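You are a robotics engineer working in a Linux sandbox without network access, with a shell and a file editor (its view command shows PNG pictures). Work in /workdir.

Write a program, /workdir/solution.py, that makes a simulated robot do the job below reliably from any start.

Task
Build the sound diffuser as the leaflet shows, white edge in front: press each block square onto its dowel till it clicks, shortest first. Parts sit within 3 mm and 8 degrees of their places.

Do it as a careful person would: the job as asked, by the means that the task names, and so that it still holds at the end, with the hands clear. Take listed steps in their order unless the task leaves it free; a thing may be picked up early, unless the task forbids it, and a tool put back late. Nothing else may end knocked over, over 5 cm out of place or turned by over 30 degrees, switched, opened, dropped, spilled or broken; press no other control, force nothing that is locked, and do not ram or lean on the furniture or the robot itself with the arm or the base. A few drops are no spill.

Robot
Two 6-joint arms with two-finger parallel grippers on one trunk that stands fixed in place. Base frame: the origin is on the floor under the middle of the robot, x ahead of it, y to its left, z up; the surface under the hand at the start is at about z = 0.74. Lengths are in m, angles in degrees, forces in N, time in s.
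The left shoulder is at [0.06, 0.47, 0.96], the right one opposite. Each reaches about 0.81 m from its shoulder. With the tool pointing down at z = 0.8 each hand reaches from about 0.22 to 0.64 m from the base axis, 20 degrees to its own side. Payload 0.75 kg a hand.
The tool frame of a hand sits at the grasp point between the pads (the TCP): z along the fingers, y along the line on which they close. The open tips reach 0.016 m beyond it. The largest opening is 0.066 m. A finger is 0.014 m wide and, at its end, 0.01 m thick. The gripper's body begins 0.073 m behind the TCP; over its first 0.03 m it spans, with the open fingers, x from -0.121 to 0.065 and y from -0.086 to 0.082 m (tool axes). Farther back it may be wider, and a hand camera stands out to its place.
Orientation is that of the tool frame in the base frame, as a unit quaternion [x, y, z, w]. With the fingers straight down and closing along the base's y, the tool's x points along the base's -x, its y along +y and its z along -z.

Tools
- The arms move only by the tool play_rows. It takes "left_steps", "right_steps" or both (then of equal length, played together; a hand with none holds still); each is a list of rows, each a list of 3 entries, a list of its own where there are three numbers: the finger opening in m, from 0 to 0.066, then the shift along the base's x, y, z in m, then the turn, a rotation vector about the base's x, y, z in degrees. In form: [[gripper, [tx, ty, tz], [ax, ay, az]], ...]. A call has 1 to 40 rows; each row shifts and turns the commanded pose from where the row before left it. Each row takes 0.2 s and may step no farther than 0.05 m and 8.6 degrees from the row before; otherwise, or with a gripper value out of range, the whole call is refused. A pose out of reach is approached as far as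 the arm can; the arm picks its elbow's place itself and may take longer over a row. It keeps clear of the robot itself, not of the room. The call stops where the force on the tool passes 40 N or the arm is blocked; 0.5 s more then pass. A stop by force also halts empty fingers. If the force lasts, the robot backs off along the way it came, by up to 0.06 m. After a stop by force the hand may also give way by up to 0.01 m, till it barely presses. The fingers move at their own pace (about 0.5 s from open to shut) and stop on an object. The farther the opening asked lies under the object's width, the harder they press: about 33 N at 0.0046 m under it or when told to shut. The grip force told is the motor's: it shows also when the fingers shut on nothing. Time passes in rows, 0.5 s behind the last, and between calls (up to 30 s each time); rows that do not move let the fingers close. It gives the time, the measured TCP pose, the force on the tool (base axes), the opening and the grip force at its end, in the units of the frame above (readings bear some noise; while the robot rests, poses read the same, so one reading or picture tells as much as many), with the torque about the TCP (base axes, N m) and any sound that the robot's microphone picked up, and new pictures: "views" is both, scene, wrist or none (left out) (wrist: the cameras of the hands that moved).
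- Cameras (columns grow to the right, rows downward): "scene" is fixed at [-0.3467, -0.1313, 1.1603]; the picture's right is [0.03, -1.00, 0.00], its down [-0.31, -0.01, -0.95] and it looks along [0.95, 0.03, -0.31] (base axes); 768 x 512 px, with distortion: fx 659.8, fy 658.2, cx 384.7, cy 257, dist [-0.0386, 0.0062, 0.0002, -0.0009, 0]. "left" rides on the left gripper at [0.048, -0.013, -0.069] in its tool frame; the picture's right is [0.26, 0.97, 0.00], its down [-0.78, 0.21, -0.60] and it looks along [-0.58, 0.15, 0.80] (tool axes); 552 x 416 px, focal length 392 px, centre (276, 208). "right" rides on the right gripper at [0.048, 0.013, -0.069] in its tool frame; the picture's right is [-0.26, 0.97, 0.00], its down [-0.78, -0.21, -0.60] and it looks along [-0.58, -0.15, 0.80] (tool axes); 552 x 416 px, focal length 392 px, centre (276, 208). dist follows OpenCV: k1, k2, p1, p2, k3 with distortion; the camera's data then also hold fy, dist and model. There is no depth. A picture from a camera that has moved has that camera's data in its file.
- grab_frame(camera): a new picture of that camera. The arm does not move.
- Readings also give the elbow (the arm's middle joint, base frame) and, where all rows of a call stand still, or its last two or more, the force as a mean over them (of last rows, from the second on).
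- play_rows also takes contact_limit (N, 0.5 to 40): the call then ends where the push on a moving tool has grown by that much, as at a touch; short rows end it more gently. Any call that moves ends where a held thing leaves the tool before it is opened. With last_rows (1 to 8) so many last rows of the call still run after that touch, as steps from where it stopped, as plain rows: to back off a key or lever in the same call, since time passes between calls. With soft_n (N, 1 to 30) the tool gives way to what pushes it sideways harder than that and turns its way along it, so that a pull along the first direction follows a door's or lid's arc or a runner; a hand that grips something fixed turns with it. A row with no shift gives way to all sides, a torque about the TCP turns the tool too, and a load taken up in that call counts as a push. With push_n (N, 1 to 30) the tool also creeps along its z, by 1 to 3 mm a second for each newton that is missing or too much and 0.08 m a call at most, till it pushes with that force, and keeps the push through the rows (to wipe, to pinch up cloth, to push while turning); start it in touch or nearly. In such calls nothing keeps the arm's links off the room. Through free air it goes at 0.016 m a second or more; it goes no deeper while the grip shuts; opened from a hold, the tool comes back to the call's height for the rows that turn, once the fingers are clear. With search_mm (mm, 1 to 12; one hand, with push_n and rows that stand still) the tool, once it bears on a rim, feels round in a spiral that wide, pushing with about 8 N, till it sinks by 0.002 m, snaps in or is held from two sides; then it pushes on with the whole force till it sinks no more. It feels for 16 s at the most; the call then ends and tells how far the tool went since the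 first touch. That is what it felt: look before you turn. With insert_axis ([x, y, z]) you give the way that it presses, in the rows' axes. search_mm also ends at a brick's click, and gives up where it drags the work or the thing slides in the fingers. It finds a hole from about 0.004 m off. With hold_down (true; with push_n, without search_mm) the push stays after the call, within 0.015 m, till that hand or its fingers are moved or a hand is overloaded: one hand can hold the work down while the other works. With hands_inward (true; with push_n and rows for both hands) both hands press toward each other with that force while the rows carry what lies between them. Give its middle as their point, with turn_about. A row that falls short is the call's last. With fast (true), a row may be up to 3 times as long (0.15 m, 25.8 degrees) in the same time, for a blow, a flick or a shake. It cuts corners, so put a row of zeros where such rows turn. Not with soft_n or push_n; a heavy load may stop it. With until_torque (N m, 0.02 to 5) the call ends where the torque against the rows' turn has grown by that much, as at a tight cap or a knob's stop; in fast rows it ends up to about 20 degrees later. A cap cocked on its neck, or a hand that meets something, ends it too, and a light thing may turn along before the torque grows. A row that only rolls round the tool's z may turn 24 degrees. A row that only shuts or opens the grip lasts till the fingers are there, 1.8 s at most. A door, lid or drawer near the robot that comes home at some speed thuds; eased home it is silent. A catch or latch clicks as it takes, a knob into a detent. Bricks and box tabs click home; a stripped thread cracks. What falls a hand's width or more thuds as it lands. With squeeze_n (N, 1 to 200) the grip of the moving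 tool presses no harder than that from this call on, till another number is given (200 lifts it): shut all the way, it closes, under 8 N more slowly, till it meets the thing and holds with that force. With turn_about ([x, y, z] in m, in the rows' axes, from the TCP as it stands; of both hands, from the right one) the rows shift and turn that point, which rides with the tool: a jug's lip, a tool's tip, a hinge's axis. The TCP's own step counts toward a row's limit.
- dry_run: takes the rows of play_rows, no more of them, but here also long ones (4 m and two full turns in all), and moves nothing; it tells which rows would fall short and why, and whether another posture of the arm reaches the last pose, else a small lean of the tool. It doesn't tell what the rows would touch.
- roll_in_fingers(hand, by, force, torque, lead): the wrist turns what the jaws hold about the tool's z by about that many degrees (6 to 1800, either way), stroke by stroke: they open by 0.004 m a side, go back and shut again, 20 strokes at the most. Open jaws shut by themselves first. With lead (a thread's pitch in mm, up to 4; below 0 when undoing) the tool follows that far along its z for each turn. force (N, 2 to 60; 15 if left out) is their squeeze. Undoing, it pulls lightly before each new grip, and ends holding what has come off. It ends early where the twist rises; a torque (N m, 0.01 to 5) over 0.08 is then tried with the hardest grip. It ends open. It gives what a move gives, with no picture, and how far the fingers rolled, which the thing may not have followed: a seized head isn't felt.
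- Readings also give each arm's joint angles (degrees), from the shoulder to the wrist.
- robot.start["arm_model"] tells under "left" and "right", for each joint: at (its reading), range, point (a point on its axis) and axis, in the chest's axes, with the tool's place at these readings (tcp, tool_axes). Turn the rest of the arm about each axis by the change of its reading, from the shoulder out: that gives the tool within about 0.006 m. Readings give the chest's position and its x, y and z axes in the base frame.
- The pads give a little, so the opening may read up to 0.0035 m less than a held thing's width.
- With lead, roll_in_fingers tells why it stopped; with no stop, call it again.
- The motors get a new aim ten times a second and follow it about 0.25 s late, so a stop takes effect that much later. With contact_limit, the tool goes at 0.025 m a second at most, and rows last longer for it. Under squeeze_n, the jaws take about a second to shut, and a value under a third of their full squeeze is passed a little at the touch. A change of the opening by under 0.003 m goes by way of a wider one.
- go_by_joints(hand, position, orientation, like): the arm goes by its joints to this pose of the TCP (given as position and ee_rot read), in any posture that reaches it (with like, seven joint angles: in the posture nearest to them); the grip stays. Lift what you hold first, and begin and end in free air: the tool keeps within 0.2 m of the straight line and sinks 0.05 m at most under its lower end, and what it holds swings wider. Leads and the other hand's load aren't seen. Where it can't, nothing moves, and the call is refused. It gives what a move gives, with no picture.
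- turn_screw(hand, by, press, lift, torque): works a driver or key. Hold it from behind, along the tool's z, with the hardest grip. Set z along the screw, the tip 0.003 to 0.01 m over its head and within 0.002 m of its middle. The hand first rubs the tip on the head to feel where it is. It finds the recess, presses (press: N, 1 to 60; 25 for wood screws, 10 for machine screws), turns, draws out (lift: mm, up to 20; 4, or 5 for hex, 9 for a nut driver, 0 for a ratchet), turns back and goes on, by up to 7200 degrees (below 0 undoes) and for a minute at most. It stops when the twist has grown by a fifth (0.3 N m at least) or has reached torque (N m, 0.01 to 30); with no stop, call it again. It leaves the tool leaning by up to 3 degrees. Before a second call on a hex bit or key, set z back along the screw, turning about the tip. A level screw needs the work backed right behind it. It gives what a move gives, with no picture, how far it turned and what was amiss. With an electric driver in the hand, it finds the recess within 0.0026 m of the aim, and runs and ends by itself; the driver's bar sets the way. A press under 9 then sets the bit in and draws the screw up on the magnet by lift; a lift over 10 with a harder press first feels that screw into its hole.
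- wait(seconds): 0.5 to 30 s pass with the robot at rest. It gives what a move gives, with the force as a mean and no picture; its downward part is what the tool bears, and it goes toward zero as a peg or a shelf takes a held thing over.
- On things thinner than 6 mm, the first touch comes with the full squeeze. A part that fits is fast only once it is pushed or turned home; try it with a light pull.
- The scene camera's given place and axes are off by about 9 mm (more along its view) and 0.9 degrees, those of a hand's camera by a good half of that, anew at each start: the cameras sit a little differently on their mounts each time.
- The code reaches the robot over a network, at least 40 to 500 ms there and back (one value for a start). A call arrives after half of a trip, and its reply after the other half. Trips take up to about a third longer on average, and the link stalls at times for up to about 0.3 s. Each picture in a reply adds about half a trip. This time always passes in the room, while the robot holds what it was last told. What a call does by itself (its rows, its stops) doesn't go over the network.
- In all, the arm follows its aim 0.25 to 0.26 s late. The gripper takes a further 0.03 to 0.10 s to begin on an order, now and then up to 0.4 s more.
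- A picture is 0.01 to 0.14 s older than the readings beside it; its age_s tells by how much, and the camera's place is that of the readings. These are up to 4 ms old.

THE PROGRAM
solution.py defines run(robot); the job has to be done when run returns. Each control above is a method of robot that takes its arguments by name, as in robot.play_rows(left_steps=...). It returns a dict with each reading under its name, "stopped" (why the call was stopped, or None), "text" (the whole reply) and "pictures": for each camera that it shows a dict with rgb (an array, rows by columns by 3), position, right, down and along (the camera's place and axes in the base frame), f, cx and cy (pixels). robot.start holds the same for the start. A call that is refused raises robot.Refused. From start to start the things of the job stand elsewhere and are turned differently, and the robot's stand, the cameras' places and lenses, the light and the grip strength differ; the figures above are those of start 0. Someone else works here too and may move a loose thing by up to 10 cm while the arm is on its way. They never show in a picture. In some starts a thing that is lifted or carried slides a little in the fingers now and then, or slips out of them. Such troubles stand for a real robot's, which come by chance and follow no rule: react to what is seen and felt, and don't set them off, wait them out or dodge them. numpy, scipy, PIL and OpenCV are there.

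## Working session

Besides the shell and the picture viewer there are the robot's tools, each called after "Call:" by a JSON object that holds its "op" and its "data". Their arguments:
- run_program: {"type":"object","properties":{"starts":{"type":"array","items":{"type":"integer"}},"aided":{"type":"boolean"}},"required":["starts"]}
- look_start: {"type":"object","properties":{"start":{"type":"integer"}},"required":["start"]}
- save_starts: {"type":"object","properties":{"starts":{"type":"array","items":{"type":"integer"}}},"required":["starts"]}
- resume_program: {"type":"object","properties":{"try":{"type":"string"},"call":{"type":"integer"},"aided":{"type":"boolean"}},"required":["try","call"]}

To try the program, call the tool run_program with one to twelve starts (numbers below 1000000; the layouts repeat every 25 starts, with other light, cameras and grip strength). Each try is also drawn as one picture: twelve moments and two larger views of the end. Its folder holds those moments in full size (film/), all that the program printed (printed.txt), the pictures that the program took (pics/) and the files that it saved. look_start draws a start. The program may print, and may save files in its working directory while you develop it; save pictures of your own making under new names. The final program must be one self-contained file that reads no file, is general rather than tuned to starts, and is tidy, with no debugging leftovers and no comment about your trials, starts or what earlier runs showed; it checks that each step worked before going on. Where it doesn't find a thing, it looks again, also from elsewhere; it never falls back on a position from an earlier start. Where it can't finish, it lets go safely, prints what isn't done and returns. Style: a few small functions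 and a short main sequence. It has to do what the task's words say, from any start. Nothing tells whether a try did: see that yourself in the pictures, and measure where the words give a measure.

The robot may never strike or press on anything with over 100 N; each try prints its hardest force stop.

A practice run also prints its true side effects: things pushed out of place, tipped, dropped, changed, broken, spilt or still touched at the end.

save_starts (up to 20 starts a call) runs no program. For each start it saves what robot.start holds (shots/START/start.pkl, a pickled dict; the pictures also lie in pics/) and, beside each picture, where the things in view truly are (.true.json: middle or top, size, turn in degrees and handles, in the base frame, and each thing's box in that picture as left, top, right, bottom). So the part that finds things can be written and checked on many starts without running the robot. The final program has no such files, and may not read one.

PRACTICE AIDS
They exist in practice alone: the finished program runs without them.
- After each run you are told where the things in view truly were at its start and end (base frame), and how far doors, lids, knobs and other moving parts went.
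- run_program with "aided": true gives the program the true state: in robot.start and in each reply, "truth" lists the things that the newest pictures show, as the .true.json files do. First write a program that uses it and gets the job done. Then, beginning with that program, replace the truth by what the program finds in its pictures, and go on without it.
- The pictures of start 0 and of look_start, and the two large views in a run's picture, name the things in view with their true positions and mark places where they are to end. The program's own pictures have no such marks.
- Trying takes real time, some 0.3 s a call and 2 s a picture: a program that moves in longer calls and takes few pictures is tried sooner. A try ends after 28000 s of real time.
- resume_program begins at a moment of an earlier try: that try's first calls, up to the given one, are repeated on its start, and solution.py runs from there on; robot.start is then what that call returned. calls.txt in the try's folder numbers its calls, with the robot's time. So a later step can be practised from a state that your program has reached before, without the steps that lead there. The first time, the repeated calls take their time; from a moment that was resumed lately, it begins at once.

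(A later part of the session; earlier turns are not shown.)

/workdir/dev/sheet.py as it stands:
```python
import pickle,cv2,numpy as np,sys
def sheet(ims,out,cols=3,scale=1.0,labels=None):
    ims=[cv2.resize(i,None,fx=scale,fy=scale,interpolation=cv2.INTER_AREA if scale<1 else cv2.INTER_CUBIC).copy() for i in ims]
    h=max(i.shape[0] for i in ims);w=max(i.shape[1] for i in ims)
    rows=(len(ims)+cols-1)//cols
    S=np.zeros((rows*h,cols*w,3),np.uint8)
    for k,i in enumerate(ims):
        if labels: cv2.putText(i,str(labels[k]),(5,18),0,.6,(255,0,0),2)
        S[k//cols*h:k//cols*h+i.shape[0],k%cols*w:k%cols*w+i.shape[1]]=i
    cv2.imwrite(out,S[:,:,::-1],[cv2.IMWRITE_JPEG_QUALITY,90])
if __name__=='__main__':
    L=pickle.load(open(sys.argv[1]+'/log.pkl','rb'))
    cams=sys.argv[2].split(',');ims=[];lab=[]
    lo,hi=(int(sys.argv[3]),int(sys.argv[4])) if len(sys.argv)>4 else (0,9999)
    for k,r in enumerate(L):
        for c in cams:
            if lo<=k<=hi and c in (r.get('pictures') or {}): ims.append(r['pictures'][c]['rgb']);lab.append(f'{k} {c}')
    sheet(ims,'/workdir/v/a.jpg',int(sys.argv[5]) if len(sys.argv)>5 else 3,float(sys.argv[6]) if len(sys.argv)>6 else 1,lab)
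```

```bash
cd /workdir && cat src/c_arm.py src/d_bench.py
```

```text
# Moving

JOINTS = [0, 1, 3, 4, 5, 6]
PLAY = rad([0.22, 0.8, 0.36, 0.03, 0.03, 0.1])  # how far friction holds each joint behind its command
ERROR_SPREAD = np.r_[rad([1, 0.8, 0.8, 2, 1.5, 2.5]), [0.001] * 3, [0.005] * 3]
LINK, HAND, STRETCH = 0.303, 0.2, 0.585
CLEARANCE, MARGIN, TOUCH = 0.018, 0.014, 10


class Arm:
    """One arm, moved and read in true poses: its joints' offsets and its camera's mount are measured."""

    def __init__(self, robot, side):
        self.robot, self.side, self.reply = robot, side, robot.start
        model, chest = robot.start["arm_model"][side], np.array(robot.start["chest position"])
        self.zero, self.points = rad(model["at"])[JOINTS], np.array(model["point"])[JOINTS] + chest
        self.axes = np.array([axis / norm(axis) for axis in np.array(model["axis"])[JOINTS]])
        self.home = frame(model["tcp"] + chest, Rotation.from_matrix(np.transpose(model["tool_axes"])).as_matrix())
        self.shoulder, self.errors, self.calibrated = self.points[1], np.zeros(12), False
        self.lag, self.strain, self.ahead = np.zeros(6), np.zeros(6), 0.0
        self.grip, self.load, self.held, self.sounds, self.popped_at = OPEN, None, HERE, [], None
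        self.angles = self.read_angles()
        picture = robot.start["pictures"][side]
        axes = Rotation.from_matrix(np.transpose([picture[name] for name in ("right", "down", "along")]))
        nominal = inv(self.tool()) @ frame(picture["position"], axes.as_matrix())
        self.mount = find_mount(picture, nominal, self.reading("gripper_width"))

    def forward(self, angles):
        """The tool's pose at these joint angles, and its Jacobian."""
        pose, axes, points = HERE, [], []
        for angle, point, axis in zip(angles - self.zero, self.points, self.axes):
            axes.append(pose[:3, :3] @ axis)
            points.append(apply(pose, point))
            turn = cv2.Rodrigues(axis * angle)[0]
            pose = pose @ frame(point - turn @ point, turn)
        pose = pose @ self.home
        return pose, np.hstack([np.cross(axes, pose[:3, 3] - np.array(points)), axes]).T

    def inverse(self, goal, angles):
        for _ in range(40):
            pose, jacobian = self.forward(angles)
            step = np.linalg.solve(jacobian.T @ jacobian + 1e-5 * np.eye(6), jacobian.T @ gap(goal, pose))
            angles = angles + step / max(1, abs(step).max() / 0.3)
            if abs(step).max() < 1e-4:
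                break
        return angles

    def reading(self, name):
        return self.reply[f"{self.side}_{name}"]

    def read_angles(self):
        read = frame(self.reading("position"), Rotation.from_quat(self.reading("ee_rot")).as_matrix())
        return self.inverse(read, rad(self.reading("joint angles"))[JOINTS])

    def tool(self, angles=None, errors=None):
        angles, errors = self.angles if angles is None else angles, self.errors if errors is None else errors
        return self.forward(angles + errors[:6])[0] @ twist(errors[6:])

    def wrist(self, pose):
        """From the shoulder to the wrist."""
        return pose[:3, 3] - HAND * pose[:3, 2] - self.shoulder

    def azimuth(self, pose):
        return np.arctan2(*self.wrist(pose)[1::-1])

    def roll(self, pose):
        """How far the camera looks to the left of the line from the shoulder."""
        return wrapped(np.arctan2(-pose[0, 1], pose[1, 1]) - self.azimuth(pose))

    def reaches(self, pose):
        wrist = self.wrist(pose)
        if not 0.25 < norm(wrist) < STRETCH or norm((wrist + self.shoulder)[:2]) < 0.2:
            return False
        slope = np.arcsin(wrist[2] / norm(wrist)) - np.arccos(norm(wrist) / (2 * LINK))
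        forearm = np.r_[np.cos(slope) * wrist[:2] / norm(wrist[:2]), np.sin(slope)]
        return rad(18) < np.arccos(forearm @ pose[:3, 2]) < rad(120) and abs(self.roll(pose)) < rad(140)

    def drawn_in(self, pose):
        """The pose, shifted level toward the shoulder as far as is needed to reach it."""
        wrist = self.wrist(pose)
        share = np.sqrt(max((STRETCH + 0.007) ** 2 - wrist[2] ** 2, 0)) / norm(wrist[:2])
        return level(*wrist[:2] * min(share - 1, 0), 0) @ pose

    def play(self, steps, **options):
        rows = [[self.grip, step[:3].tolist(), np.degrees(step[3:]).tolist()] for step in steps]
        self.reply = self.robot.play_rows(**{f"{self.side}_steps": rows}, **options)
        self.angles = self.read_angles()
        heard = re.findall("snap|pop", str(self.reply.get("heard")))
        self.sounds += heard
        if "pop" in heard:
            self.popped_at = self.tool() @ self.held
        if self.reply["stopped"]:
            self.lag, self.strain, self.ahead = np.zeros(6), np.zeros(6), 0.0
        if self.load and abs(self.reading("gripper_width") - SIDE) > 0.006:
            self.load = None
            raise Mishap("the block is not in the fingers")
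        if self.reply["stopped"] and "search_mm" not in options:
            raise Mishap(self.reply["stopped"])

    def follow(self, poses, pace=0.03, rest=0, **options):
        """Moves through the poses, and gives the joint angles aimed at. A joint that turns back first crosses its play."""
        angles, steps = self.angles, []
        aim = self.forward(angles + self.lag + self.strain)[0]
        self.strain, self.ahead = np.zeros(6), 0.0
        for pose in poses:
            goal = self.drawn_in(pose) @ inv(twist(self.errors[6:]))
            start, angles = angles, self.inverse(goal, angles + self.errors[:6]) - self.errors[:6]
            lag = np.where(abs(angles - start) > rad(0.08), np.sign(angles - start) * PLAY, self.lag)
            for stop in [start, angles] if not steps and (lag != self.lag).any() else [angles]:
                last, aim = aim, self.forward(stop + lag)[0]
                way = gap(aim, last)
                count = int(max(norm(way[:3]) / (0.03 if stop is start else pace), norm(way[3:]) / rad(7.5))) + 1
                steps += [way / count] * count
            self.lag = lag
        steps += [np.zeros(6)] * rest
        while len(steps) > 40:
            self.play(steps[:35])
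            steps = steps[35:]
        self.play(steps, **options)
        return angles

    def expect_free(self):
        if self.reading("ft_force")[2] > TOUCH:
            raise Mishap(f"the {self.side} hand has come down on something")

    def push(self, pose):
        """Steps toward a pose, keeping up the push: the command stays ahead by what the hand falls short."""
        strain, ahead, self.strain = self.strain, self.ahead, np.zeros(6)
        aimed = self.follow([pose], pace=0.008)
        self.ahead = max(0, ahead + self.tool()[2, 3] - pose[2, 3])
        self.strain = (strain + aimed - self.angles) * (self.ahead > 0.002)

    def ease(self, keep):
        """Takes the push off, but for so much of the command's lead."""
        if self.ahead > keep + 0.001:
            self.play([DOWN * (keep - self.ahead)])
        self.strain, self.ahead = np.zeros(6), 0.0

    def set_grip(self, opening):
        self.grip = opening
        self.play([np.zeros(6)] * 3)

    def view(self):
        if self.side not in (self.reply.get("pictures") or {}):
            self.play([np.zeros(6)], views="wrist")
        view = View(self.reply["pictures"][self.side], self.tool() @ self.mount)
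        view.mask_fingers(self.tool(), self.reading("gripper_width"))
        return view

    def height_over(self, goal):
        return (inv(goal) @ self.tool() @ self.held)[2, 3]

    def clicked(self, since):
        """A block snaps as it takes hold, and pops as it comes loose."""
        return self.sounds[since:][-1:] == ["snap"]

    def outer_points(self):
        points = hand_points(max(self.grip, SIDE))
        if self.load:
            corners = BLOCK[self.load].corners
            points = np.vstack([points, apply(self.held, (corners + corners[:, None]).reshape(-1, 3) / 2)])
        return points

    def travel(self, goal, ground, **options):
        """Goes over what stands in the way, then gently down to the goal or as near above it as is clear."""
        start, goal, points = self.tool(), self.drawn_in(goal), self.outer_points()
        swing = self.roll(goal) - self.roll(start) + self.azimuth(goal) - self.azimuth(start)
        way = gap(moved(goal, np.r_[0, 0, 0, 0, 0, -swing]), start)
        count = int(max(norm(way[:3]) / 0.025, (norm(way[3:]) + abs(swing)) / rad(7))) + 2
        poses = [self.drawn_in(moved(moved(start, share * way), np.r_[0, 0, 0, 0, 0, share * swing]))
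                 for share in np.linspace(0, 1, count)]
        line, clouds = np.array([pose[2, 3] for pose in poses]), [apply(pose, points) for pose in poses]
        least = line + CLEARANCE - [min(ground.headroom(at, MARGIN), at[:, 2].min() - ground.ceiling) for at in clouds]
        spread = np.max([least, np.r_[least[1:], 0], np.r_[0, least[:-1]]], 0)
        hump = np.minimum(np.maximum.accumulate(spread), np.maximum.accumulate(spread[::-1])[::-1])
        path = [raised(pose, max(lift, 0)) for pose, lift in zip(poses, hump - line)]
        path = path[:1] * 2 * int(hump[0] > line[0]) + path[1:]
        end = raised(goal, max(CLEARANCE - ground.headroom(clouds[-1], MARGIN), 0))
        drop = path[-1][2, 3] - end[2, 3]
        for height in np.linspace(drop, 0, max(int(drop / CLEARANCE), 0) + 2)[1:]:
            self.follow(path + [raised(end, height)], rest=int(height == 0), **options if height == 0 else {})
            self.expect_free()
            path = []
        if norm(gap(self.drawn_in(end), self.tool())[:3]) > 0.03:
            raise Mishap(f"the {self.side} arm fell short")

    def calibrate(self, sightings, target, freedom):
        """Fits the errors to sightings (joint angles, fit in the tool frame) of a level thing. Gives its pose."""
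        floor = np.diag(np.square([0.0005] * 3 + [0.003] * 3))
        weights = [np.linalg.cholesky(inv(inv(seen.information + np.eye(6)) + floor)).T for _, seen in sightings]
        spread = np.r_[ERROR_SPREAD, freedom, freedom, 0.0005, 4 * freedom]

        def misfit(x):
            back = inv(target @ level(*(x * spread)[12:]))
            return np.concatenate([x] + [weight @ untwist(back @ self.tool(angles, (x * spread)[:12]) @ seen.pose)
                                         for (angles, seen), weight in zip(sightings, weights)])

        start = np.r_[self.errors / ERROR_SPREAD, np.zeros(4)]
        x = least_squares(misfit, start, loss="soft_l1", f_scale=2, ftol=1e-4, max_nfev=20).x * spread
        self.errors = x[:12]
        return target @ level(*x[12:])
# Knowing the bench

CALIBRATION_VIEWS = [(0, 5, 0.24), (30, 20, 0.27), (-35, 0, 0.22), (0, -12, 0.2), (-10, 25, 0.24), (15, 10, 0.2)]
STATIONS = [(0.06, 0), (-0.06, 0), (0, 0.1), (0, -0.12), (-0.16, 0.08), (0.26, -0.05), (0.12, 0.18), (0.35, -0.18)]


class Bench:
    """What is known of the work: the base with its built cells, the tray and the loose blocks."""

    def __init__(self, robot):
        self.arms, self.parked = [Arm(robot, side) for side in ("right", "left")], set()
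        self.base, self.tray, self.built, self.blocks, self.vacated = None, None, set(), [], None
        self.surveyed, self.alarmed, self.allowance = False, False, 0.028

    def loose(self, without=None):
        return [(BLOCK[block.kind], block.pose) for block in self.blocks if block is not without]

    def parts(self, without=None):
        return placed(base_parts(self.built), self.base) + self.loose(without)

    def along(self):
        """The bench's axes, at the base."""
        return level(*self.base[:3, 3], heading(self.base if self.tray is None else self.tray))

    def ground(self, without=None):
        """Until the blocks are surveyed, the longest one might stand anywhere."""
        if self.base is None:
            return Ground([], TABLE + 0.2, TABLE)
        floor = TRAY_TOP if self.surveyed else TRAY_TOP + HEIGHT["long"] + 0.01
        ceiling = TRAY_TOP + max([HEIGHT[block.kind] for block in self.blocks], default=0)
        parts = self.parts(without) + placed(LEAFLET_SLOPE, self.along())
        return Ground(parts, without.pose[2, 3] if without else floor, ceiling)

    def missing(self):
        needed = Counter(kind for cell, kind in PLAN.items() if cell not in self.built)
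        return needed - Counter(block.kind for block in self.blocks)

    def unfastened(self):
        """How many of the built blocks have come loose, by the sounds."""
        return len(self.built) - sum(arm.sounds.count("snap") - arm.sounds.count("pop") for arm in self.arms)

    def park(self, arm):
        if arm not in self.parked:
            inward = -np.sign(arm.shoulder[1])
            arm.travel(hand_pose(arm.shoulder + (0.26, 0.12 * inward, 0.1), 0.4 * inward), self.ground())
            self.parked.add(arm)

    def make_way(self, arm):
        for other in self.arms:
            if other is not arm:
                self.park(other)
        self.parked.discard(arm)


def bearing_to(arm, point):
    return np.arctan2(*(point - arm.shoulder)[1::-1])


def look_at(arm, bench, point, bearing, lean, distance):
    """Takes a picture of a point, from farther off where that isn't clear, and leaning more where it's far away."""
    bench.make_way(arm)
    ground = bench.ground()
    for tilt in lean + rad(np.arange(0, 21, 4)):
        for far in distance + np.arange(0, 0.15, 0.01):
            pose = hand_pose(point, bearing, tilt) @ frame(-apply(arm.mount, (0, -0.18 * far, far)))
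            if ground.headroom(apply(pose, arm.outer_points()), MARGIN) > CLEARANCE:
                break
        if norm(arm.wrist(pose)) < STRETCH + 0.03:
            break
    arm.travel(pose, ground, views="wrist")
    return arm.view()


def search_views(bench):
    """The hands' pictures from where they are, then from over the whole bench."""
    yield from (arm.view() for arm in bench.arms)
    for y in (-0.15, 0, -0.3, 0.15, 0.3):
        arm, point = min(bench.arms, key=lambda arm: abs(arm.shoulder[1] - y)), np.array([0.55, y, TABLE])
        yield look_at(arm, bench, point, bearing_to(arm, point), 0, 0.35)


def find_base(bench):
    for view in search_views(bench):
        eye, sight = view.pose[:3, 3], view.pose[:3, 2]
        middle = eye + sight * (TABLE - eye[2]) / min(sight[2], -0.5)
        for yaw in (-55, 25):
            seen = locate(view, base_parts(bench.built), level(*middle[:2], TABLE, rad(yaw)), 0.2, 40)
            if seen.quality > 0.65 and seen.count > 250:
                bench.base = level(*seen.pose[:2, 3], TABLE, heading(seen.pose))
                bench.arms.sort(key=lambda arm: norm(arm.shoulder - bench.base[:3, 3]))
                return
    raise Mishap("the base is not to be seen")


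def calibrate(arm, bench, parts, pose, bearing, freedom):
    """Measures the arm's errors by looking at a thing from several sides. Gives the thing's pose."""
    sightings = []
    for turn, lean, distance in CALIBRATION_VIEWS:
        view = look_at(arm, bench, pose[:3, 3] + (0, 0, PLATE), bearing + rad(turn), rad(lean), distance)
        seen = locate(view, parts, pose, 0.025 if len(sightings) > 1 else 0.045, 9)
        if seen.quality > 0.6 and seen.count > 200:
            sightings.append((arm.angles, seen._replace(pose=inv(arm.tool()) @ seen.pose)))
            pose = arm.calibrate(sightings, pose, freedom)
    if len(sightings) < 3:
        raise Mishap(f"the {arm.side} camera doesn't find its bearings")
    arm.calibrated = True
    return pose


def find_tray(bench, view):
    middles = [block.pose[:2, 3] for block in bench.blocks]
    turns = [wrapped(heading(block.pose) - heading(bench.base), np.pi / 2) for block in bench.blocks]
    guess = level(*np.mean(middles, 0), TABLE, heading(bench.base) + np.median(turns))
    seen = locate(view, [(TRAY, HERE)], guess, 0.05, 6, bench.parts())
    if seen.quality > 0.5 and seen.count > 100:
        bench.tray = level(*seen.pose[:2, 3], TABLE, heading(seen.pose))


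def survey(bench):
    """Finds all loose blocks anew, from as many places as that takes."""
    arm, views = bench.arms[0], []
    bench.surveyed, bench.blocks = False, []
    for x, y in STATIONS:
        point = apply(bench.base @ level(-0.26, 0.02, 0) if bench.tray is None else bench.tray, (x, y, 0.04))
        views.append(look_at(arm, bench, point, bearing_to(arm, point), 0, 0.27))
        for _ in range(2):
            bench.blocks += spot_blocks(views[-1], list(bench.missing()), point, 0.22, bench.parts())
            bench.blocks = [block for block in bench.blocks
                            if not any(refutes(view, block, bench.parts(block)) for view in views)]
        if len(views) > 1 and not bench.missing():
            break
    for block in bench.blocks:
        block.pose[2, 3] = min(TABLE, TRAY_TOP, key=lambda z: abs(z - block.pose[2, 3] - 0.001))
    bench.surveyed = True
    for view in views:
        if bench.tray is None and bench.blocks:
            find_tray(bench, view)


def sight_base(arm, bench, cell, bearing, lean):
    """Measures the base's pose from near the posture in which a cell is to be built. Tells whether it has moved."""
    point = apply(bench.base, 0.5 * seat(cell)[:3, 3] + (0, 0, 0.025))
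    view, parts = look_at(arm, bench, point, bearing, min(lean, rad(22)), 0.17), base_parts(bench.built)
    seen = fit(view, parts, bench.base, [0.004] * 3 + [0.01, 0.01, 0.03], bench.loose())
    if seen.quality < 0.6:
        seen = locate(view, parts, bench.base, 0.12, 30, bench.loose())
    if seen.quality < 0.55 or seen.count < 200:
        bench.base = None
        raise Mishap("the base is not where it was")
    shift, bench.base = gap(seen.pose, bench.base), seen.pose
    return norm(shift[:3]) > 0.012 or norm(shift[3:]) > rad(5)


def sight_block(arm, bench, block, hand):
    """Checks that nothing new stands by a loose block, and measures it from near the hand's pose for taking it."""
    middle, lean = apply(block.pose, (0, 0, 0.6 * HEIGHT[block.kind])), np.arccos(-hand[2, 2])
    bearing, kinds = np.arctan2(-hand[0, 1], hand[1, 1]), {other.kind for other in bench.blocks}
    if not bench.alarmed:
        view = look_at(arm, bench, middle, bearing, 0, 0.26)
        bench.alarmed = bool(spot_blocks(view, kinds, middle, 0.1, bench.parts()))
        if bench.alarmed:
            raise Mishap("a block seems to have been moved")
    for turn, distance in ((0, 0.15), (0.3, 0.2)):
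        view = look_at(arm, bench, middle, bearing + turn, min(lean, rad(22)), distance)
        for seen in spot_blocks(view, [block.kind], block.pose[:3, 3], 0.02, bench.parts(block)):
            block.pose = turned_like(seen.pose, block.pose)
            return
    raise Mishap(f"a {block.kind} block is not where it was")


def sight_load(arm, bench, least=0.0):
    """Measures how the held block sits in the fingers, and heeds a slide of more than the least."""
    view, tool, shape = arm.view(), arm.tool(), [(BLOCK[arm.load], HERE)]
    spread, fits = [0.003, 0.001, 0.003, 0.006, 0.02, 0.01], []
    for swing, across, down in product((0, -0.15, 0.15), (0, -0.006, 0.006), (0, 0.006, 0.012)):
        guess = tool @ twist([0, 0, 0.009, 0, swing, 0]) @ level(0, 0, -0.009) @ arm.held @ level(across, 0, -down)
        fits.append(fit(view, shape, guess, spread, bench.parts(), (20, 12, 8, 4, 2, 2)))
        if fits[-1].quality > 0.75:
            break
    best = max(fits, key=lambda seen: seen.quality)
    if best.quality > 0.45 and norm(gap(best.pose, tool @ arm.held)[:3]) > least:
        arm.held = inv(tool) @ best.pose
```

```bash
cd /workdir && cat src/e_plan.py
```

```text
# Planning

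LEANS = rad(np.arange(0, 61, 4))
DEPTH = 0.018  # of the fingertips below a block's top


def fingertips(height, lean, middle):
    """The hand's pose with its tips at a height, and its fingers crossing the z axis so far above that."""
    rise = 0.0175 * np.cos(lean) + 0.007 * np.sin(lean)
    return hand_pose(((middle - rise) * np.tan(lean), 0, height + rise), 0, lean)


def grasp(kind, lean):
    """The hand's pose in the frame of a block that it holds."""
    return fingertips(HEIGHT[kind] - DEPTH, lean, DEPTH / 2)


def effort(arm, ground, hand, lift, opening):
    """How awkward it is to bring the hand down to a pose from that far above; endless where it can't be done."""
    if not arm.reaches(hand) or not arm.reaches(raised(hand, lift)):
        return np.inf
    points = apply(hand, hand_points(opening))
    if ground.headroom(points, 0.002) < 0.003:
        return np.inf
    return 0.3 * abs(arm.roll(hand)) + np.clip(1 - ground.headroom(points, 0.008) / 0.006, 0, 1)


def lean_effort(lean):
    return ((lean - rad(15)) / rad(20)) ** 2


def ways_to_take(arm, bench, block):
    """For each lean: the least effort of taking a block, and the block's pose as the hand then faces it."""
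    ground = bench.ground(block)
    return [min(((effort(arm, ground, pose @ grasp(block.kind, lean), 0.045, GAPE), pose)
                 for pose in quarters(block.pose)), key=lambda way: way[0]) for lean in LEANS]


def neighbours(bench, cell):
    """The built cells round a cell, each as the way to it in the base's frame and its height."""
    return [(np.array([other[1] - cell[1], cell[0] - other[0], 0]), HEIGHT[PLAN[other]]) for other in bench.built
            if max(abs(other[0] - cell[0]), abs(other[1] - cell[1])) == 1]


def entry_height(bench, cell):
    return max([DOWEL] + [height for _, height in neighbours(bench, cell)]) + CLEARANCE + 0.004


def ways_to_build(arm, bench, cell):
    """For each lean: the least effort of building a cell, and its seat in the base's frame as the hand faces it."""
    ground, lift = bench.ground(), entry_height(bench, cell)
    return [min(((effort(arm, ground, bench.base @ pose @ grasp(PLAN[cell], lean), lift, AJAR), pose)
                 for pose in quarters(seat(cell))), key=lambda way: way[0]) for lean in LEANS]


def totals(*ways):
    return lean_effort(LEANS) + np.sum([[cost for cost, _ in way] for way in ways], 0)


def plan_direct(bench, cell, building):
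    """The builder's best way: its effort, the block, the lean's index and the block's pose."""
    plans = [(np.inf, None, None, None)]
    for block in bench.blocks:
        if block.kind == PLAN[cell]:
            taking = ways_to_take(bench.arms[0], bench, block)
            costs = totals(taking, building) + norm(block.pose[:3, 3] - bench.arms[0].shoulder)
            plans.append((costs.min(), block, costs.argmin(), taking[costs.argmin()][1]))
    return min(plans, key=lambda plan: plan[0])


def free_spots(bench):
    ground, marks = bench.ground(), np.linspace(-0.1, 0.1, 7)
    spots = [bench.tray @ level(x, y, TRAY_TOP - TABLE) for x in marks for y in marks if bench.tray is not None]
    spots += [bench.vacated] * (bench.vacated is not None)
    return [spot for spot in spots if ground.headroom(apply(spot, ring(SIDE * 0.7, 0.001)), MARGIN) > 0]


def plan_move(bench, blocks, onward):
    """The best way for an arm to stand one of these like blocks on a free spot, given each spot's onward effort."""
    plans = [(np.inf, None)]
    spots = [(spot, onward(spot)) for spot in free_spots(bench)]
    for arm in bench.arms:
        takings = [(block, ways_to_take(arm, bench, block)) for block in blocks if arm.calibrated]
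        takings = [(block, taking) for block, taking in takings if totals(taking).min() < np.inf]
        for spot, further in sorted(spots, key=lambda spot: spot[1]):
            if takings and further < min(plan[0] for plan in plans):
                putting = ways_to_take(arm, bench, Block(blocks[0].kind, spot))
                for block, taking in takings:
                    costs = totals(taking, putting)
                    best = costs.argmin()
                    plans.append((further + costs[best] / 2, (arm, block, taking[best][1], best, putting[best][1])))
    return min(plans, key=lambda plan: plan[0])


def plan_relay(bench, kind, building):
    """The best move that brings a block of this kind to where the builder can take it."""
    def onward(spot):
        return totals(ways_to_take(bench.arms[0], bench, Block(kind, spot)), building).min()

    return plan_move(bench, [block for block in bench.blocks if block.kind == kind], onward)


def plan_clearing(bench, kind):
    """A move that takes away what stands nearest to a block of this kind."""
    def distance(pose):
        return min([norm(gap(block.pose, pose)[:2]) for block in bench.blocks
                    if block.kind == kind and block.pose is not pose], default=1)

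    for block in sorted(bench.blocks, key=lambda block: distance(block.pose)):
        if distance(block.pose) < 0.11:
            cost, move = plan_move(bench, [block], lambda spot: 0.3 / distance(spot))
            if cost < np.inf:
                return move
    raise Mishap(f"no {kind} block can be brought to its dowel")


def plan_tamping(arm, bench, top):
    """The least effort of pressing on a block's top with shut fingers: the spot pressed, and the hand's pose to it."""
    ground, plans = bench.ground(), []
    for x, y, turn, lean in product((0, -0.011, 0.011), (0, -0.011, 0.011), rad(np.arange(0, 360, 45)), LEANS[::2]):
        spot, hand = top @ level(x, y, 0, turn), fingertips(0, lean, 0.007 * np.sin(lean))
        cost = effort(arm, ground, raised(spot @ hand, 0.006), 0.03, 0)
        plans.append((cost + 0.2 * lean_effort(lean) + 20 * np.hypot(x, y), spot, hand))
    return min(plans, key=lambda plan: plan[0])


def remoteness(bench, cell):
    return norm(((bench.base @ seat(cell))[:3, 3] - bench.arms[0].shoulder)[:2])


def overreach(bench):
    """How far the base's open cells lie beyond the builder's easy reach."""
    return max(remoteness(bench, cell) for cell in set(PLAN) - bench.built) - 0.7


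def next_cell(bench):
    """Shortest first, and of those the farthest, so that the hand doesn't lean over what is built."""
    return min(set(PLAN) - bench.built, key=lambda cell: (HEIGHT[PLAN[cell]], -remoteness(bench, cell)))
```

```bash
cd /workdir && cat src/f_work.py src/z_debug.py
```

```text
# Working

STEP = 0.006


def close_on(arm, goal, width):
    """Comes down to a pose and grips a thing of that width."""
    for height in (DEPTH + 0.006, DEPTH / 2, 0):
        arm.follow([raised(goal, height)], pace=0.01)
        arm.expect_free()
    offset = untwist(inv(goal) @ arm.tool()) * (1, 0, 1, 0, 1, 0)
    arm.set_grip(0)
    if abs(arm.reading("gripper_width") - width + 0.001) > 0.004:
        raise Mishap("the fingers missed")
    return offset


def pick(arm, bench, block, pose, lean):
    """Takes a block, facing it as in the given pose."""
    block.pose, hand = pose, grasp(block.kind, lean)
    sight_block(arm, bench, block, block.pose @ hand)
    arm.grip = GAPE
    arm.travel(raised(block.pose @ hand, DEPTH + CLEARANCE), bench.ground())
    offset = close_on(arm, block.pose @ hand, SIDE)
    arm.load, arm.held = block.kind, inv(hand @ twist(offset))
    bench.blocks.remove(block)
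    bench.vacated, bench.alarmed = block.pose, False


def hover(arm, bench, goal, height):
    """Brings the held block over its goal, however it has come to sit in the fingers."""
    arm.travel(raised(goal, height) @ inv(arm.held), bench.ground(), views="wrist")
    planned = arm.held
    sight_load(arm, bench)
    if norm(gap(arm.held, planned)[:3]) > 0.004:
        arm.follow([raised(goal, height + lift) @ inv(arm.held) for lift in (0.01, 0)], pace=0.01, rest=1)


def lower(arm, goal, ledges, firm):
    """Lowers what is held by steps till it clicks or bears on something.

    Each ledge is a height at which it may catch, and how far aside to aim in order to pass it.
    """
    waits, since = Counter(), len(arm.sounds)
    outward = level(0, 0, 0, arm.azimuth(arm.tool()))[:3, :3]
    while True:
        block, height = arm.tool() @ arm.held, arm.height_over(goal)
        ledge = max((top for top in ledges if top < height + 0.001), default=-1)
        limit = firm if height < 0.006 else 0.0045 if height < ledge + 0.0015 else 0.012
        if arm.ahead > limit or height < -0.015 or arm.clicked(since):
            return
        way = gap(level(*ledges.get(ledge, (0, 0, 0))) @ raised(goal, height), block)
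        forth, sideways, _ = way[:3] @ outward
        step = STEP
        if height < ledge + 0.008 and abs(sideways) > 0.0013 and waits[ledge] < 3:
            waits[ledge], step, forth = waits[ledge] + 1, 0, 0
        way = np.r_[outward @ (0.55 * forth, 0.85 * sideways, -step), 0.5 * way[3:] * (step > 0)]
        arm.push(moved(block, way) @ inv(arm.held))


def back_off(arm, goal):
    arm.follow([raised(goal, arm.height_over(goal) + 0.011) @ inv(arm.held)], pace=0.008)


def release(arm, opening=AJAR + 0.006):
    """Opens the fingers under a light push, which keeps the block down, and draws them up."""
    arm.ease(0.005)
    arm.load = None
    arm.set_grip(opening)
    arm.follow([raised(arm.tool(), DEPTH + 0.015)], pace=0.012)
    arm.grip = OPEN


def put_down(arm, bench, spot):
    try:
        hover(arm, bench, spot, CLEARANCE)
        lower(arm, spot, {}, 0.004)
        if arm.height_over(spot) > 0.012:
            raise Mishap("the spot is taken")
    except Mishap:
        bench.blocks.append(Block("long", spot))
        raise
    bench.blocks.append(Block(arm.load, upright(arm.tool() @ arm.held)))
    release(arm)


def press_home(arm, bench, cell, facing):
    """Presses the held block onto its dowel till it clicks. Where it catches, it is lifted and lowered anew."""
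    goal, ledges = bench.base @ facing, {}
    for way, top in neighbours(bench, cell):
        ledges[top] = ledges.get(top, 0) - 0.001 * bench.base[:3, :3] @ way / norm(way) ** 3
    ledges[DOWEL] = level(0, 0, 0, arm.azimuth(goal @ inv(arm.held)))[:3, 0] * -0.0007
    hover(arm, bench, goal, entry_height(bench, cell))
    for attempt in range(6):
        since = len(arm.sounds)
        lower(arm, goal, ledges, 0.02)
        if arm.height_over(goal) > 0.003:
            sight_load(arm, bench, 0.0025)
        if not arm.clicked(since) and arm.height_over(goal) < -0.012:
            break
        if not arm.clicked(since) and arm.height_over(goal) < DOWEL + (0.002 if attempt % 3 == 2 else -0.0008):
            arm.ease(0)
            arm.play([np.zeros(6)] * 6, push_n=14, search_mm=2.5, insert_axis=[0, 0, -1])
        if arm.clicked(since) and arm.height_over(goal) < 0.006:
            bench.built.add(cell)
            return
        back_off(arm, goal)
    raise Mishap(f"a {PLAN[cell]} block doesn't click")


def mend(arm, bench, cell, tolerated):
    """Presses on the blocks in and round a cell, the likeliest first, till what came loose has clicked again."""
    suspects = [other for other in bench.built if norm(np.subtract(other, cell)) < 1.5]
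    if arm.clicked(0):
        suspects.remove(cell)
    for other in sorted(suspects, key=lambda other: norm(gap(bench.base @ seat(other), arm.popped_at)[:2])):
        if bench.unfastened() > tolerated:
            cost, spot, hand = plan_tamping(arm, bench, bench.base @ raised(seat(other), HEIGHT[PLAN[other]]))
            if cost < np.inf:
                arm.grip, arm.held = 0, inv(hand)
                arm.travel(raised(spot, CLEARANCE) @ hand, bench.ground())
                lower(arm, spot, {}, 0.008)
                back_off(arm, spot)
    arm.grip = OPEN


def move_block(bench, arm, block, pose, lean, spot):
    pick(arm, bench, block, pose, LEANS[lean])
    put_down(arm, bench, spot)


def build_next(bench):
    """Builds the next cell, or does what has to come first: draws the base near, passes a block over or frees it."""
    arm, cell = bench.arms[0], next_cell(bench)
    if overreach(bench) > bench.allowance:
        return draw_base(arm, bench, overreach(bench))
    building = ways_to_build(arm, bench, cell)
    cost, block, lean, pose = plan_direct(bench, cell, building)
    if cost > totals(building).min() + 3:
        relay_cost, relay = plan_relay(bench, PLAN[cell], building)
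        if relay_cost + 3.5 < cost:
            return move_block(bench, *relay)
    if block is None:
        return move_block(bench, *plan_clearing(bench, PLAN[cell]))
    facing, unfastened = building[lean][1], bench.unfastened()
    if sight_base(arm, bench, cell, heading(bench.base @ facing), LEANS[lean]):
        return
    pick(arm, bench, block, pose, LEANS[lean])
    press_home(arm, bench, cell, facing)
    release(arm)
    if bench.unfastened() > unfastened:
        mend(arm, bench, cell, unfastened)


def draw_base(arm, bench, excess):
    """Slides the base nearer by a free dowel, so that its far corner comes within reach."""
    ground, bearing = bench.ground(), heading(bench.base) + np.pi / 2
    if sight_base(arm, bench, (3, 2), bearing, rad(20)):
        return
    plans = [(np.inf, None)]
    for cell, lean in product({(3, 2), (3, 1), (2, 2)} - bench.built, LEANS):
        hand = quarters(seat(cell))[1] @ fingertips(0.004, lean, 0.005)
        cost = effort(arm, ground, bench.base @ hand, 0.03, NARROW) + lean_effort(lean) + 3 * (cell != (3, 2))
        plans.append((cost, hand))
    cost, hand = min(plans, key=lambda plan: plan[0])
    if cost < np.inf:
        arm.grip, hand = NARROW, bench.base @ hand
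        arm.travel(raised(hand, DEPTH + CLEARANCE), ground)
        close_on(arm, hand, 0.008)
        way = -bench.along()[:3, 1] * max(min(excess, 0.04), excess - 0.035)
        bench.base = level(*way) @ bench.base
        arm.follow([level(*share * way) @ hand for share in np.linspace(0.2, 1, 5)], pace=0.006)
        release(arm, NARROW)
        sight_base(arm, bench, (3, 2), bearing, rad(20))
    bench.allowance = max(bench.allowance, overreach(bench) + 0.015)


def set_up(bench):
    """Finds and measures whatever isn't known."""
    if bench.base is None:
        find_base(bench)
    builder, helper = bench.arms
    if not builder.calibrated:
        bearing = heading(bench.base) + np.pi / 2
        bench.base = calibrate(builder, bench, base_parts(bench.built), bench.base, bearing, 0.05)
    if not bench.surveyed:
        survey(bench)
    if not helper.calibrated and bench.tray is not None:
        things = [(TRAY, HERE)] + placed(bench.loose(), inv(bench.tray))
        calibrate(helper, bench, things, bench.tray, bearing_to(helper, bench.tray[:3, 3]), 0.002)


def let_go(bench):
    """Stands a held block on a free spot, and draws the hands up and open."""
    for arm in bench.arms:
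        if arm not in bench.parked:
            if arm.load:
                arm.follow([raised(arm.tool(), 0.02)], pace=0.008)
                ground, spots = bench.ground(), [pose for spot in free_spots(bench) for pose in quarters(spot)]
                put_down(arm, bench, min(spots + [bench.vacated],
                                         key=lambda spot: effort(arm, ground, spot @ inv(arm.held), 0.045, GAPE)))
            arm.set_grip(min(arm.reading("gripper_width") + 0.012, OPEN))
            arm.follow([raised(arm.tool(), 0.05)], pace=0.012)
            arm.grip = OPEN


def work_on(bench, afresh):
    """Builds as far as it can; after a mishap it begins by letting go and looking anew."""
    if afresh:
        let_go(bench)
        bench.surveyed = False
    for _ in range(4 * len(PLAN)):
        if len(bench.built) < len(PLAN):
            set_up(bench)
            build_next(bench)
    sight_base(bench.arms[0], bench, (2, 1), heading(bench.base) + np.pi / 2, 0)


def run(robot):
    bench, mishaps, checked = Bench(robot), Counter(), False
    while not checked and mishaps[len(bench.built)] < 6:
        try:
            work_on(bench, afresh=bool(mishaps))
            checked = True
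        except Mishap as mishap:
            print("Trouble:", mishap)
            mishaps[len(bench.built)] += 1
    for step in [lambda: checked or let_go(bench)] + [lambda arm=arm: bench.park(arm) for arm in bench.arms]:
        try:
            step()
        except Mishap as mishap:
            print("Trouble:", mishap)
    print(f"{len(bench.built)} of {len(PLAN)} blocks are built, {bench.unfastened()} loose, checked {checked}.")
# ---- debugging footer (never in the final file)
import pickle as _pk, time as _tm, traceback as _tb, sys as _sys
np.set_printoptions(precision=1, suppress=True, linewidth=200)
_L = dict(calls=[], events=[], stack=[], n=0, t=0, truth=[], pics=0, bench=None)
_out = open("log.txt", "w", buffering=1)
def _say(*a):
    print(f"[{len(_L['calls'])} t={_L['t']:.0f}]", "  " * len(_L["stack"]), *a, file=_out)
def _P(p): return f"({p[0,3]*1000:.1f} {p[1,3]*1000:.1f} {p[2,3]*1000:.1f} y{np.degrees(heading(p)):.1f} t{np.degrees(np.arccos(min(1,p[2,2]))):.1f})"
def _true(name, near=None):
    T = [t for t in _L["truth"] if name in t["name"]]
    if near is not None: T.sort(key=lambda t: norm(np.array(t["centre"]) - near))
    return T[0] if T else None
_play = Arm.play
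def _logged(self, steps, **o):
    r0 = self.reply
    try:
        _play(self, steps, **o)
    finally:
        r = self.reply
        if r is not r0:
            _L["t"] = r["t"]; _L["truth"] = r.get("truth") or _L["truth"]
            if isinstance(_L["truth"], dict): _L["truth"] = _L["truth"]["things"]
            _L["calls"].append(dict(side=self.side, stack=list(_L["stack"]), tool=self.tool(), held=self.held, load=self.load, angles=self.angles, errors=self.errors, rows=len(steps), steps=np.array(steps), lag=self.lag, o=o, truth=r.get("truth"),
                                    force=self.reading("ft_force"), torque=self.reading("torque"), width=self.reading("gripper_width"), heard=r.get("heard"), t=r["t"], text=r["text"] if "search_mm" in o or r["stopped"] else None))
            if r.get("heard") or r["stopped"]: _say("HEARD", r.get("heard"), "STOPPED", r["stopped"])
            if "search_mm" in o: _say("SEARCH", [l for l in r["text"].splitlines() if not l.startswith(("left_", "right_", "chest", "truth", "t:"))][:4])
            if _L["stack"] and _L["stack"][-1] in ("lower", "back_off") and "mend" in _L["stack"]:
                _say(f"tip {(self.tool() @ self.held)[:3, 3] * 1000} F {np.array(self.reading('ft_force'))}")
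            if self.load and _L["stack"] and _L["stack"][-1] in ("lower", "press_home", "put_down", "back_off") and _L.get("goal") is not None:
                blk = self.tool() @ self.held; e = untwist(inv(_L["goal"]) @ blk); s = ""
                mid = apply(blk, (0, 0, HEIGHT[self.load] / 2)); t = _true(self.load + " block", mid); b = _true("base")
                if t: s += f" true-est {(np.array(t['centre']) - mid) @ _L['goal'][:3,:3] * 1000} tilt {t['tilt']}"
                if t and b and _L.get("facing") is not None:
                    g = level(*b["centre"][:2], TABLE, rad(b["yaw"])) @ _L["facing"]
                    s += f" TRUE mid {apply(inv(g), t['centre']) * 1000 - (0, 0, HEIGHT[self.load] * 500)} yaw {np.degrees(wrapped(rad(t['yaw']) - heading(g), np.pi/2)):.0f}"
                _say(f"est {e[:3]*1000} {np.degrees(e[3:])} F {np.array(self.reading('ft_force')) @ _L['goal'][:3,:3]}{s}")
Arm.play = _logged
_view = Arm.view
def _viewed(self):
    v = _view(self); _L["view"] = v; _L["pics"] += 1; b = _L["bench"]
    cv2.imwrite(f"v{_L['pics']:03d}.png", v.rgb[:, :, ::-1])
    _L["events"].append(dict(n=_L["pics"], call=len(_L["calls"]), side=self.side, stack=list(_L["stack"]), pose=v.pose, tool=self.tool(), angles=self.angles, mount=self.mount, errors=self.errors, f=v.f, centre=v.centre, width=self.reading("gripper_width"), load=self.load, held=self.held, truth=_L["truth"],
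                             base=b.base, built=set(b.built), tray=b.tray, blocks=[(k.kind, k.pose) for k in b.blocks]))
    _say("picture", _L["pics"], self.side)
    return v
Arm.view = _viewed
_binit = Bench.__init__
def _bi(self, robot): _L["bench"] = self; _binit(self, robot)
Bench.__init__ = _bi
def _wrap(name, before=None, after=None, quiet=False):
    f = globals().get(name)
    if f is None: return
    def g(*a, **k):
        if not quiet: _say(name, before(*a, **k) if before else "")
        _L["stack"].append(name)
        try: r = f(*a, **k)
        except Mishap as m:
            if not getattr(m, "told", 0): _say("MISHAP", m); m.told = 1
            raise
        finally: _L["stack"].pop()
        if after:
            s = after(r, *a, **k)
            if s: _say(" ->", s)
        return r
    globals()[name] = g
def _terr(name, p, h):
    mid = apply(p, (0, 0, h)); t = _true(name, mid)
    return f" true-est {(np.array(t['centre']) - mid) * 1000} yaw {np.degrees(wrapped(rad(t['yaw']) - heading(p), np.pi/2)):.1f} tilt {t['tilt']}" if t else ""
def _fitted(r, *a, **k):
    if _L["stack"] and _L["stack"][-1] in ("calibrate", "sight_base", "sight_load", "find_tray", "find_base", "inspect"): return f"fit q {r.quality:.2f} n {r.count} {_P(r.pose)}"
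_wrap("fit", after=_fitted, quiet=True); _wrap("locate", after=_fitted, quiet=True)
_wrap("find_base")
_wrap("calibrate", lambda arm, *a: arm.side, lambda r, arm, *a: f"{_P(r)} errors {np.degrees(arm.errors[:6])}{_terr('base', r, .021) if arm.side == 'right' else ''}")
_wrap("survey", after=lambda r, b, *a: f"missing {dict(b.missing())} tray {None if b.tray is None else _P(b.tray)}\n" + "        " + " ".join(k.kind + "(%.0f %.0f %.0f)" % tuple(k.pose[:3, 3] * 1000) for k in b.blocks))
_wrap("find_tray")
_wrap("sight_base", after=lambda r, arm, b, *a: _P(b.base) + _terr("base", b.base, .021))
_wrap("sight_block", after=lambda r, arm, b, k, *a: _P(k.pose) + _terr(k.kind + " block", k.pose, HEIGHT[k.kind] / 2))
def _sl(arm, *a): _L["held0"] = arm.held; return ""
_wrap("sight_load", _sl, lambda r, arm, *a: (lambda e: f"held changed {e[:3]*1000} {np.degrees(e[3:])}")(untwist(inv(_L["held0"]) @ arm.held)))
_wrap("pick", lambda arm, b, k, pose, lean, *a: f"{arm.side} {k.kind} {_P(pose)} lean {np.degrees(lean):.0f}")
def _ph(arm, b, cell, facing, *a): _L["goal"], _L["facing"] = b.base @ facing, facing; return f"{cell} {PLAN[cell]}"
_wrap("press_home", _ph)
def _pd(arm, b, spot, *a): _L["goal"], _L["facing"] = spot, None; return _P(spot)
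_wrap("put_down", _pd)
for _n in ("lower", "release", "close_on", "move_block", "let_go", "mend", "back_off", "draw_base", "stand_up", "plan_clearing"): _wrap(_n)
_run = run
def run(robot):
    try: _run(robot)
    except BaseException: _tb.print_exc(file=_out); print(_tb.format_exc()[-600:])
    finally:
        _say("END cpu", round(_tm.process_time()))
        _pk.dump(dict(calls=_L["calls"], events=_L["events"]), open("log.pkl", "wb"))
```

```bash
cd /workdir && cat dev/lib.py && cat dev/views.py dev/lg.sh dev/moves.py && ls dev runs shots | head -150
```

```text
import sys,glob,pickle,json,time,os
sys.path.insert(0,'/workdir/dev')
from sheet import sheet
def source(): return '\n\n'.join(open(f).read() for f in sorted(glob.glob('/workdir/src/[a-y]_*.py')))
exec(compile(source(),'all_src','exec'))
np.set_printoptions(precision=2,suppress=True,linewidth=200)
def things(s):
    th={}
    for c in ['scene','left','right']:
        for t in json.load(open(f'/workdir/shots/{s}/pics/000_{c}.true.json'))['things']: th[tuple(t['centre'])]=t
    return list(th.values())
def truth(s):
    T=things(s);b=[t for t in T if 'base' in t['name']][0]
    return level(*b['centre'][:2],TABLE,rad(b['yaw'])),[(t['name'].split()[0],level(*t['centre'][:2],TRAY_TOP,rad(t['yaw']))) for t in T if t['name'].split()[0] in HEIGHT]
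class Rb:
    def __init__(s,n): s.start=pickle.load(open(f'/workdir/shots/{n}/start.pkl','rb'))
def overlay(view,items,scale=1,colors=[(255,0,255),(0,255,0),(255,255,0)]):
    im=cv2.resize(view.rgb,None,fx=scale,fy=scale,interpolation=cv2.INTER_CUBIC)
    for k,it in enumerate(items):
        parts,pose=it[:2];others=it[2] if len(it)>2 else ()
        P=apply(pose,view.edge_points(parts,pose,3)[0]);P=P[view.shows(P,others)]
        for u in view.pixels(P): im[int((u[1]+.5)*scale),int((u[0]+.5)*scale)]=colors[k%len(colors)]
    return im
def event_view(run,e):
    v=View(dict(f=e['f'],cx=e['centre'][0]+.5,cy=e['centre'][1]+.5,rgb=cv2.imread(f"{run}/v{e['n']:03d}.png")[:,:,::-1]),e['pose']);v.mask_fingers(e['tool'],e['width']);return v
def events(pattern):
    for run in sorted(glob.glob(f'/workdir/runs/{pattern}')):
        if os.path.exists(run+'/log.pkl'):
            for e in pickle.load(open(run+'/log.pkl','rb'))['events']: yield run,e
from lib import *
# python dev/views.py run n n n ... : pictures with the model of that moment
ims=[]
for run,e in events(sys.argv[1]):
    if str(e['n']) in sys.argv[2:]:
        v=event_view(run,e);items=[([(BLOCK[k],HERE)],p) for k,p in e['blocks']]
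        im=overlay(v,items,colors=[(255,0,255)]);cv2.putText(im,str(e['n']),(5,20),0,.7,(0,255,0),2);ims.append(im)
while len(ims)%3 and len(ims)>3: ims.append(ims[0]*0)
cv2.imwrite('/workdir/v/a.jpg',np.vstack([np.hstack(ims[i:i+3]) for i in range(0,len(ims),3)])[:,:,::-1])
awk -F'[][ ]' -v a=$2 -v b=$3 '$2>=a && $2<=b' /workdir/runs/$1/log.txt | sed 's/true-est \[[^]]*\] //; s/  */ /g; s/ t=[0-9]*//; s/SEARCH.*first touch/SEARCH/' | grep -v "picture\|\] lower\|\] sight_\|\] close_on" | cut -c1-${4:-130}
from lib import *
# things that changed place between calls while not held
for run in sorted(glob.glob(f'runs/{sys.argv[1]}*')):
    L=pickle.load(open(run+'/log.pkl','rb'));known=[];base=None
    for i,c in enumerate(L['calls'],1):
        T=c['truth'] or [];T=T['things'] if isinstance(T,dict) else T
        for t in T:
            p=np.array(t['centre'])
            if 'base' in t['name']:
                if base is not None and norm(p-base)>.0029: print(run,i,'base moved',(p-base)*1000,'/'.join(c['stack']))
                if base is None or norm(p-base)>.0029: base=p
            if t['name'].split()[0] not in HEIGHT: continue
            if norm(p-c['tool'][:3,3])<.06 and c['load']: continue
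            if base is not None and norm(p[:2]-base[:2])<.1 and t['tilt']<3: continue
            if not any(k==t['name'] and norm(p-q)<.004 for k,q in known):
                known.append((t['name'],p))
                if i>12 and 'put_down' not in c['stack']: print(run,i,t['name'],p*1000,'yaw',t['yaw'],'tilt',t['tilt'],'/'.join(c['stack']),c['side'])
dev:
__pycache__
arm1.py
build.py
calls.py
core1.py
edge0.py
fric.py
fric2.py
geo1.py
geo2.py
group.pkl
kin0.py
lg.sh
lib.py
lib0.py
moves.py
presses.py
reach.py
sheet.py
show_out.py
t1.pkl
t1.py
t2.py
t3.py
t4.py
t5.py
t6.py
t7.py
t8.pkl
t8.py
t9.py
t_col.py
t_draw.py
t_glob.py
t_group.py
t_hover.py
t_inv.py
t_inv2.py
t_ortho.py
t_plan.py
t_stray.py
t_tamp.py
util.py
views.py

runs:
003_start8
004_start10
005_start10
005_start13
005_start2
006_start3
006_start4
007_start10
008_start10
008_start3
009_start10
010_start10
011_start10
012_start10
013_start10
013_start11
014_start0
014_start10
015_start0
015_start10
015_start13
015_start3
016_start1
016_start10
016_start14
016_start17
016_start2
016_start24
016_start4
016_start7
017_start16
017_start17
017_start2
017_start21
017_start24
017_start8
018_start17
018_start2
018_start21
018_start24
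018_start8

shots:
0
1
10
11
12
13
14
15
16
17
18
19
2
20
21
22
23
24
25
26
27
28
29
3
30
31
32
33
34
35
36
37
38
39
4
5
6
7
8
9
```

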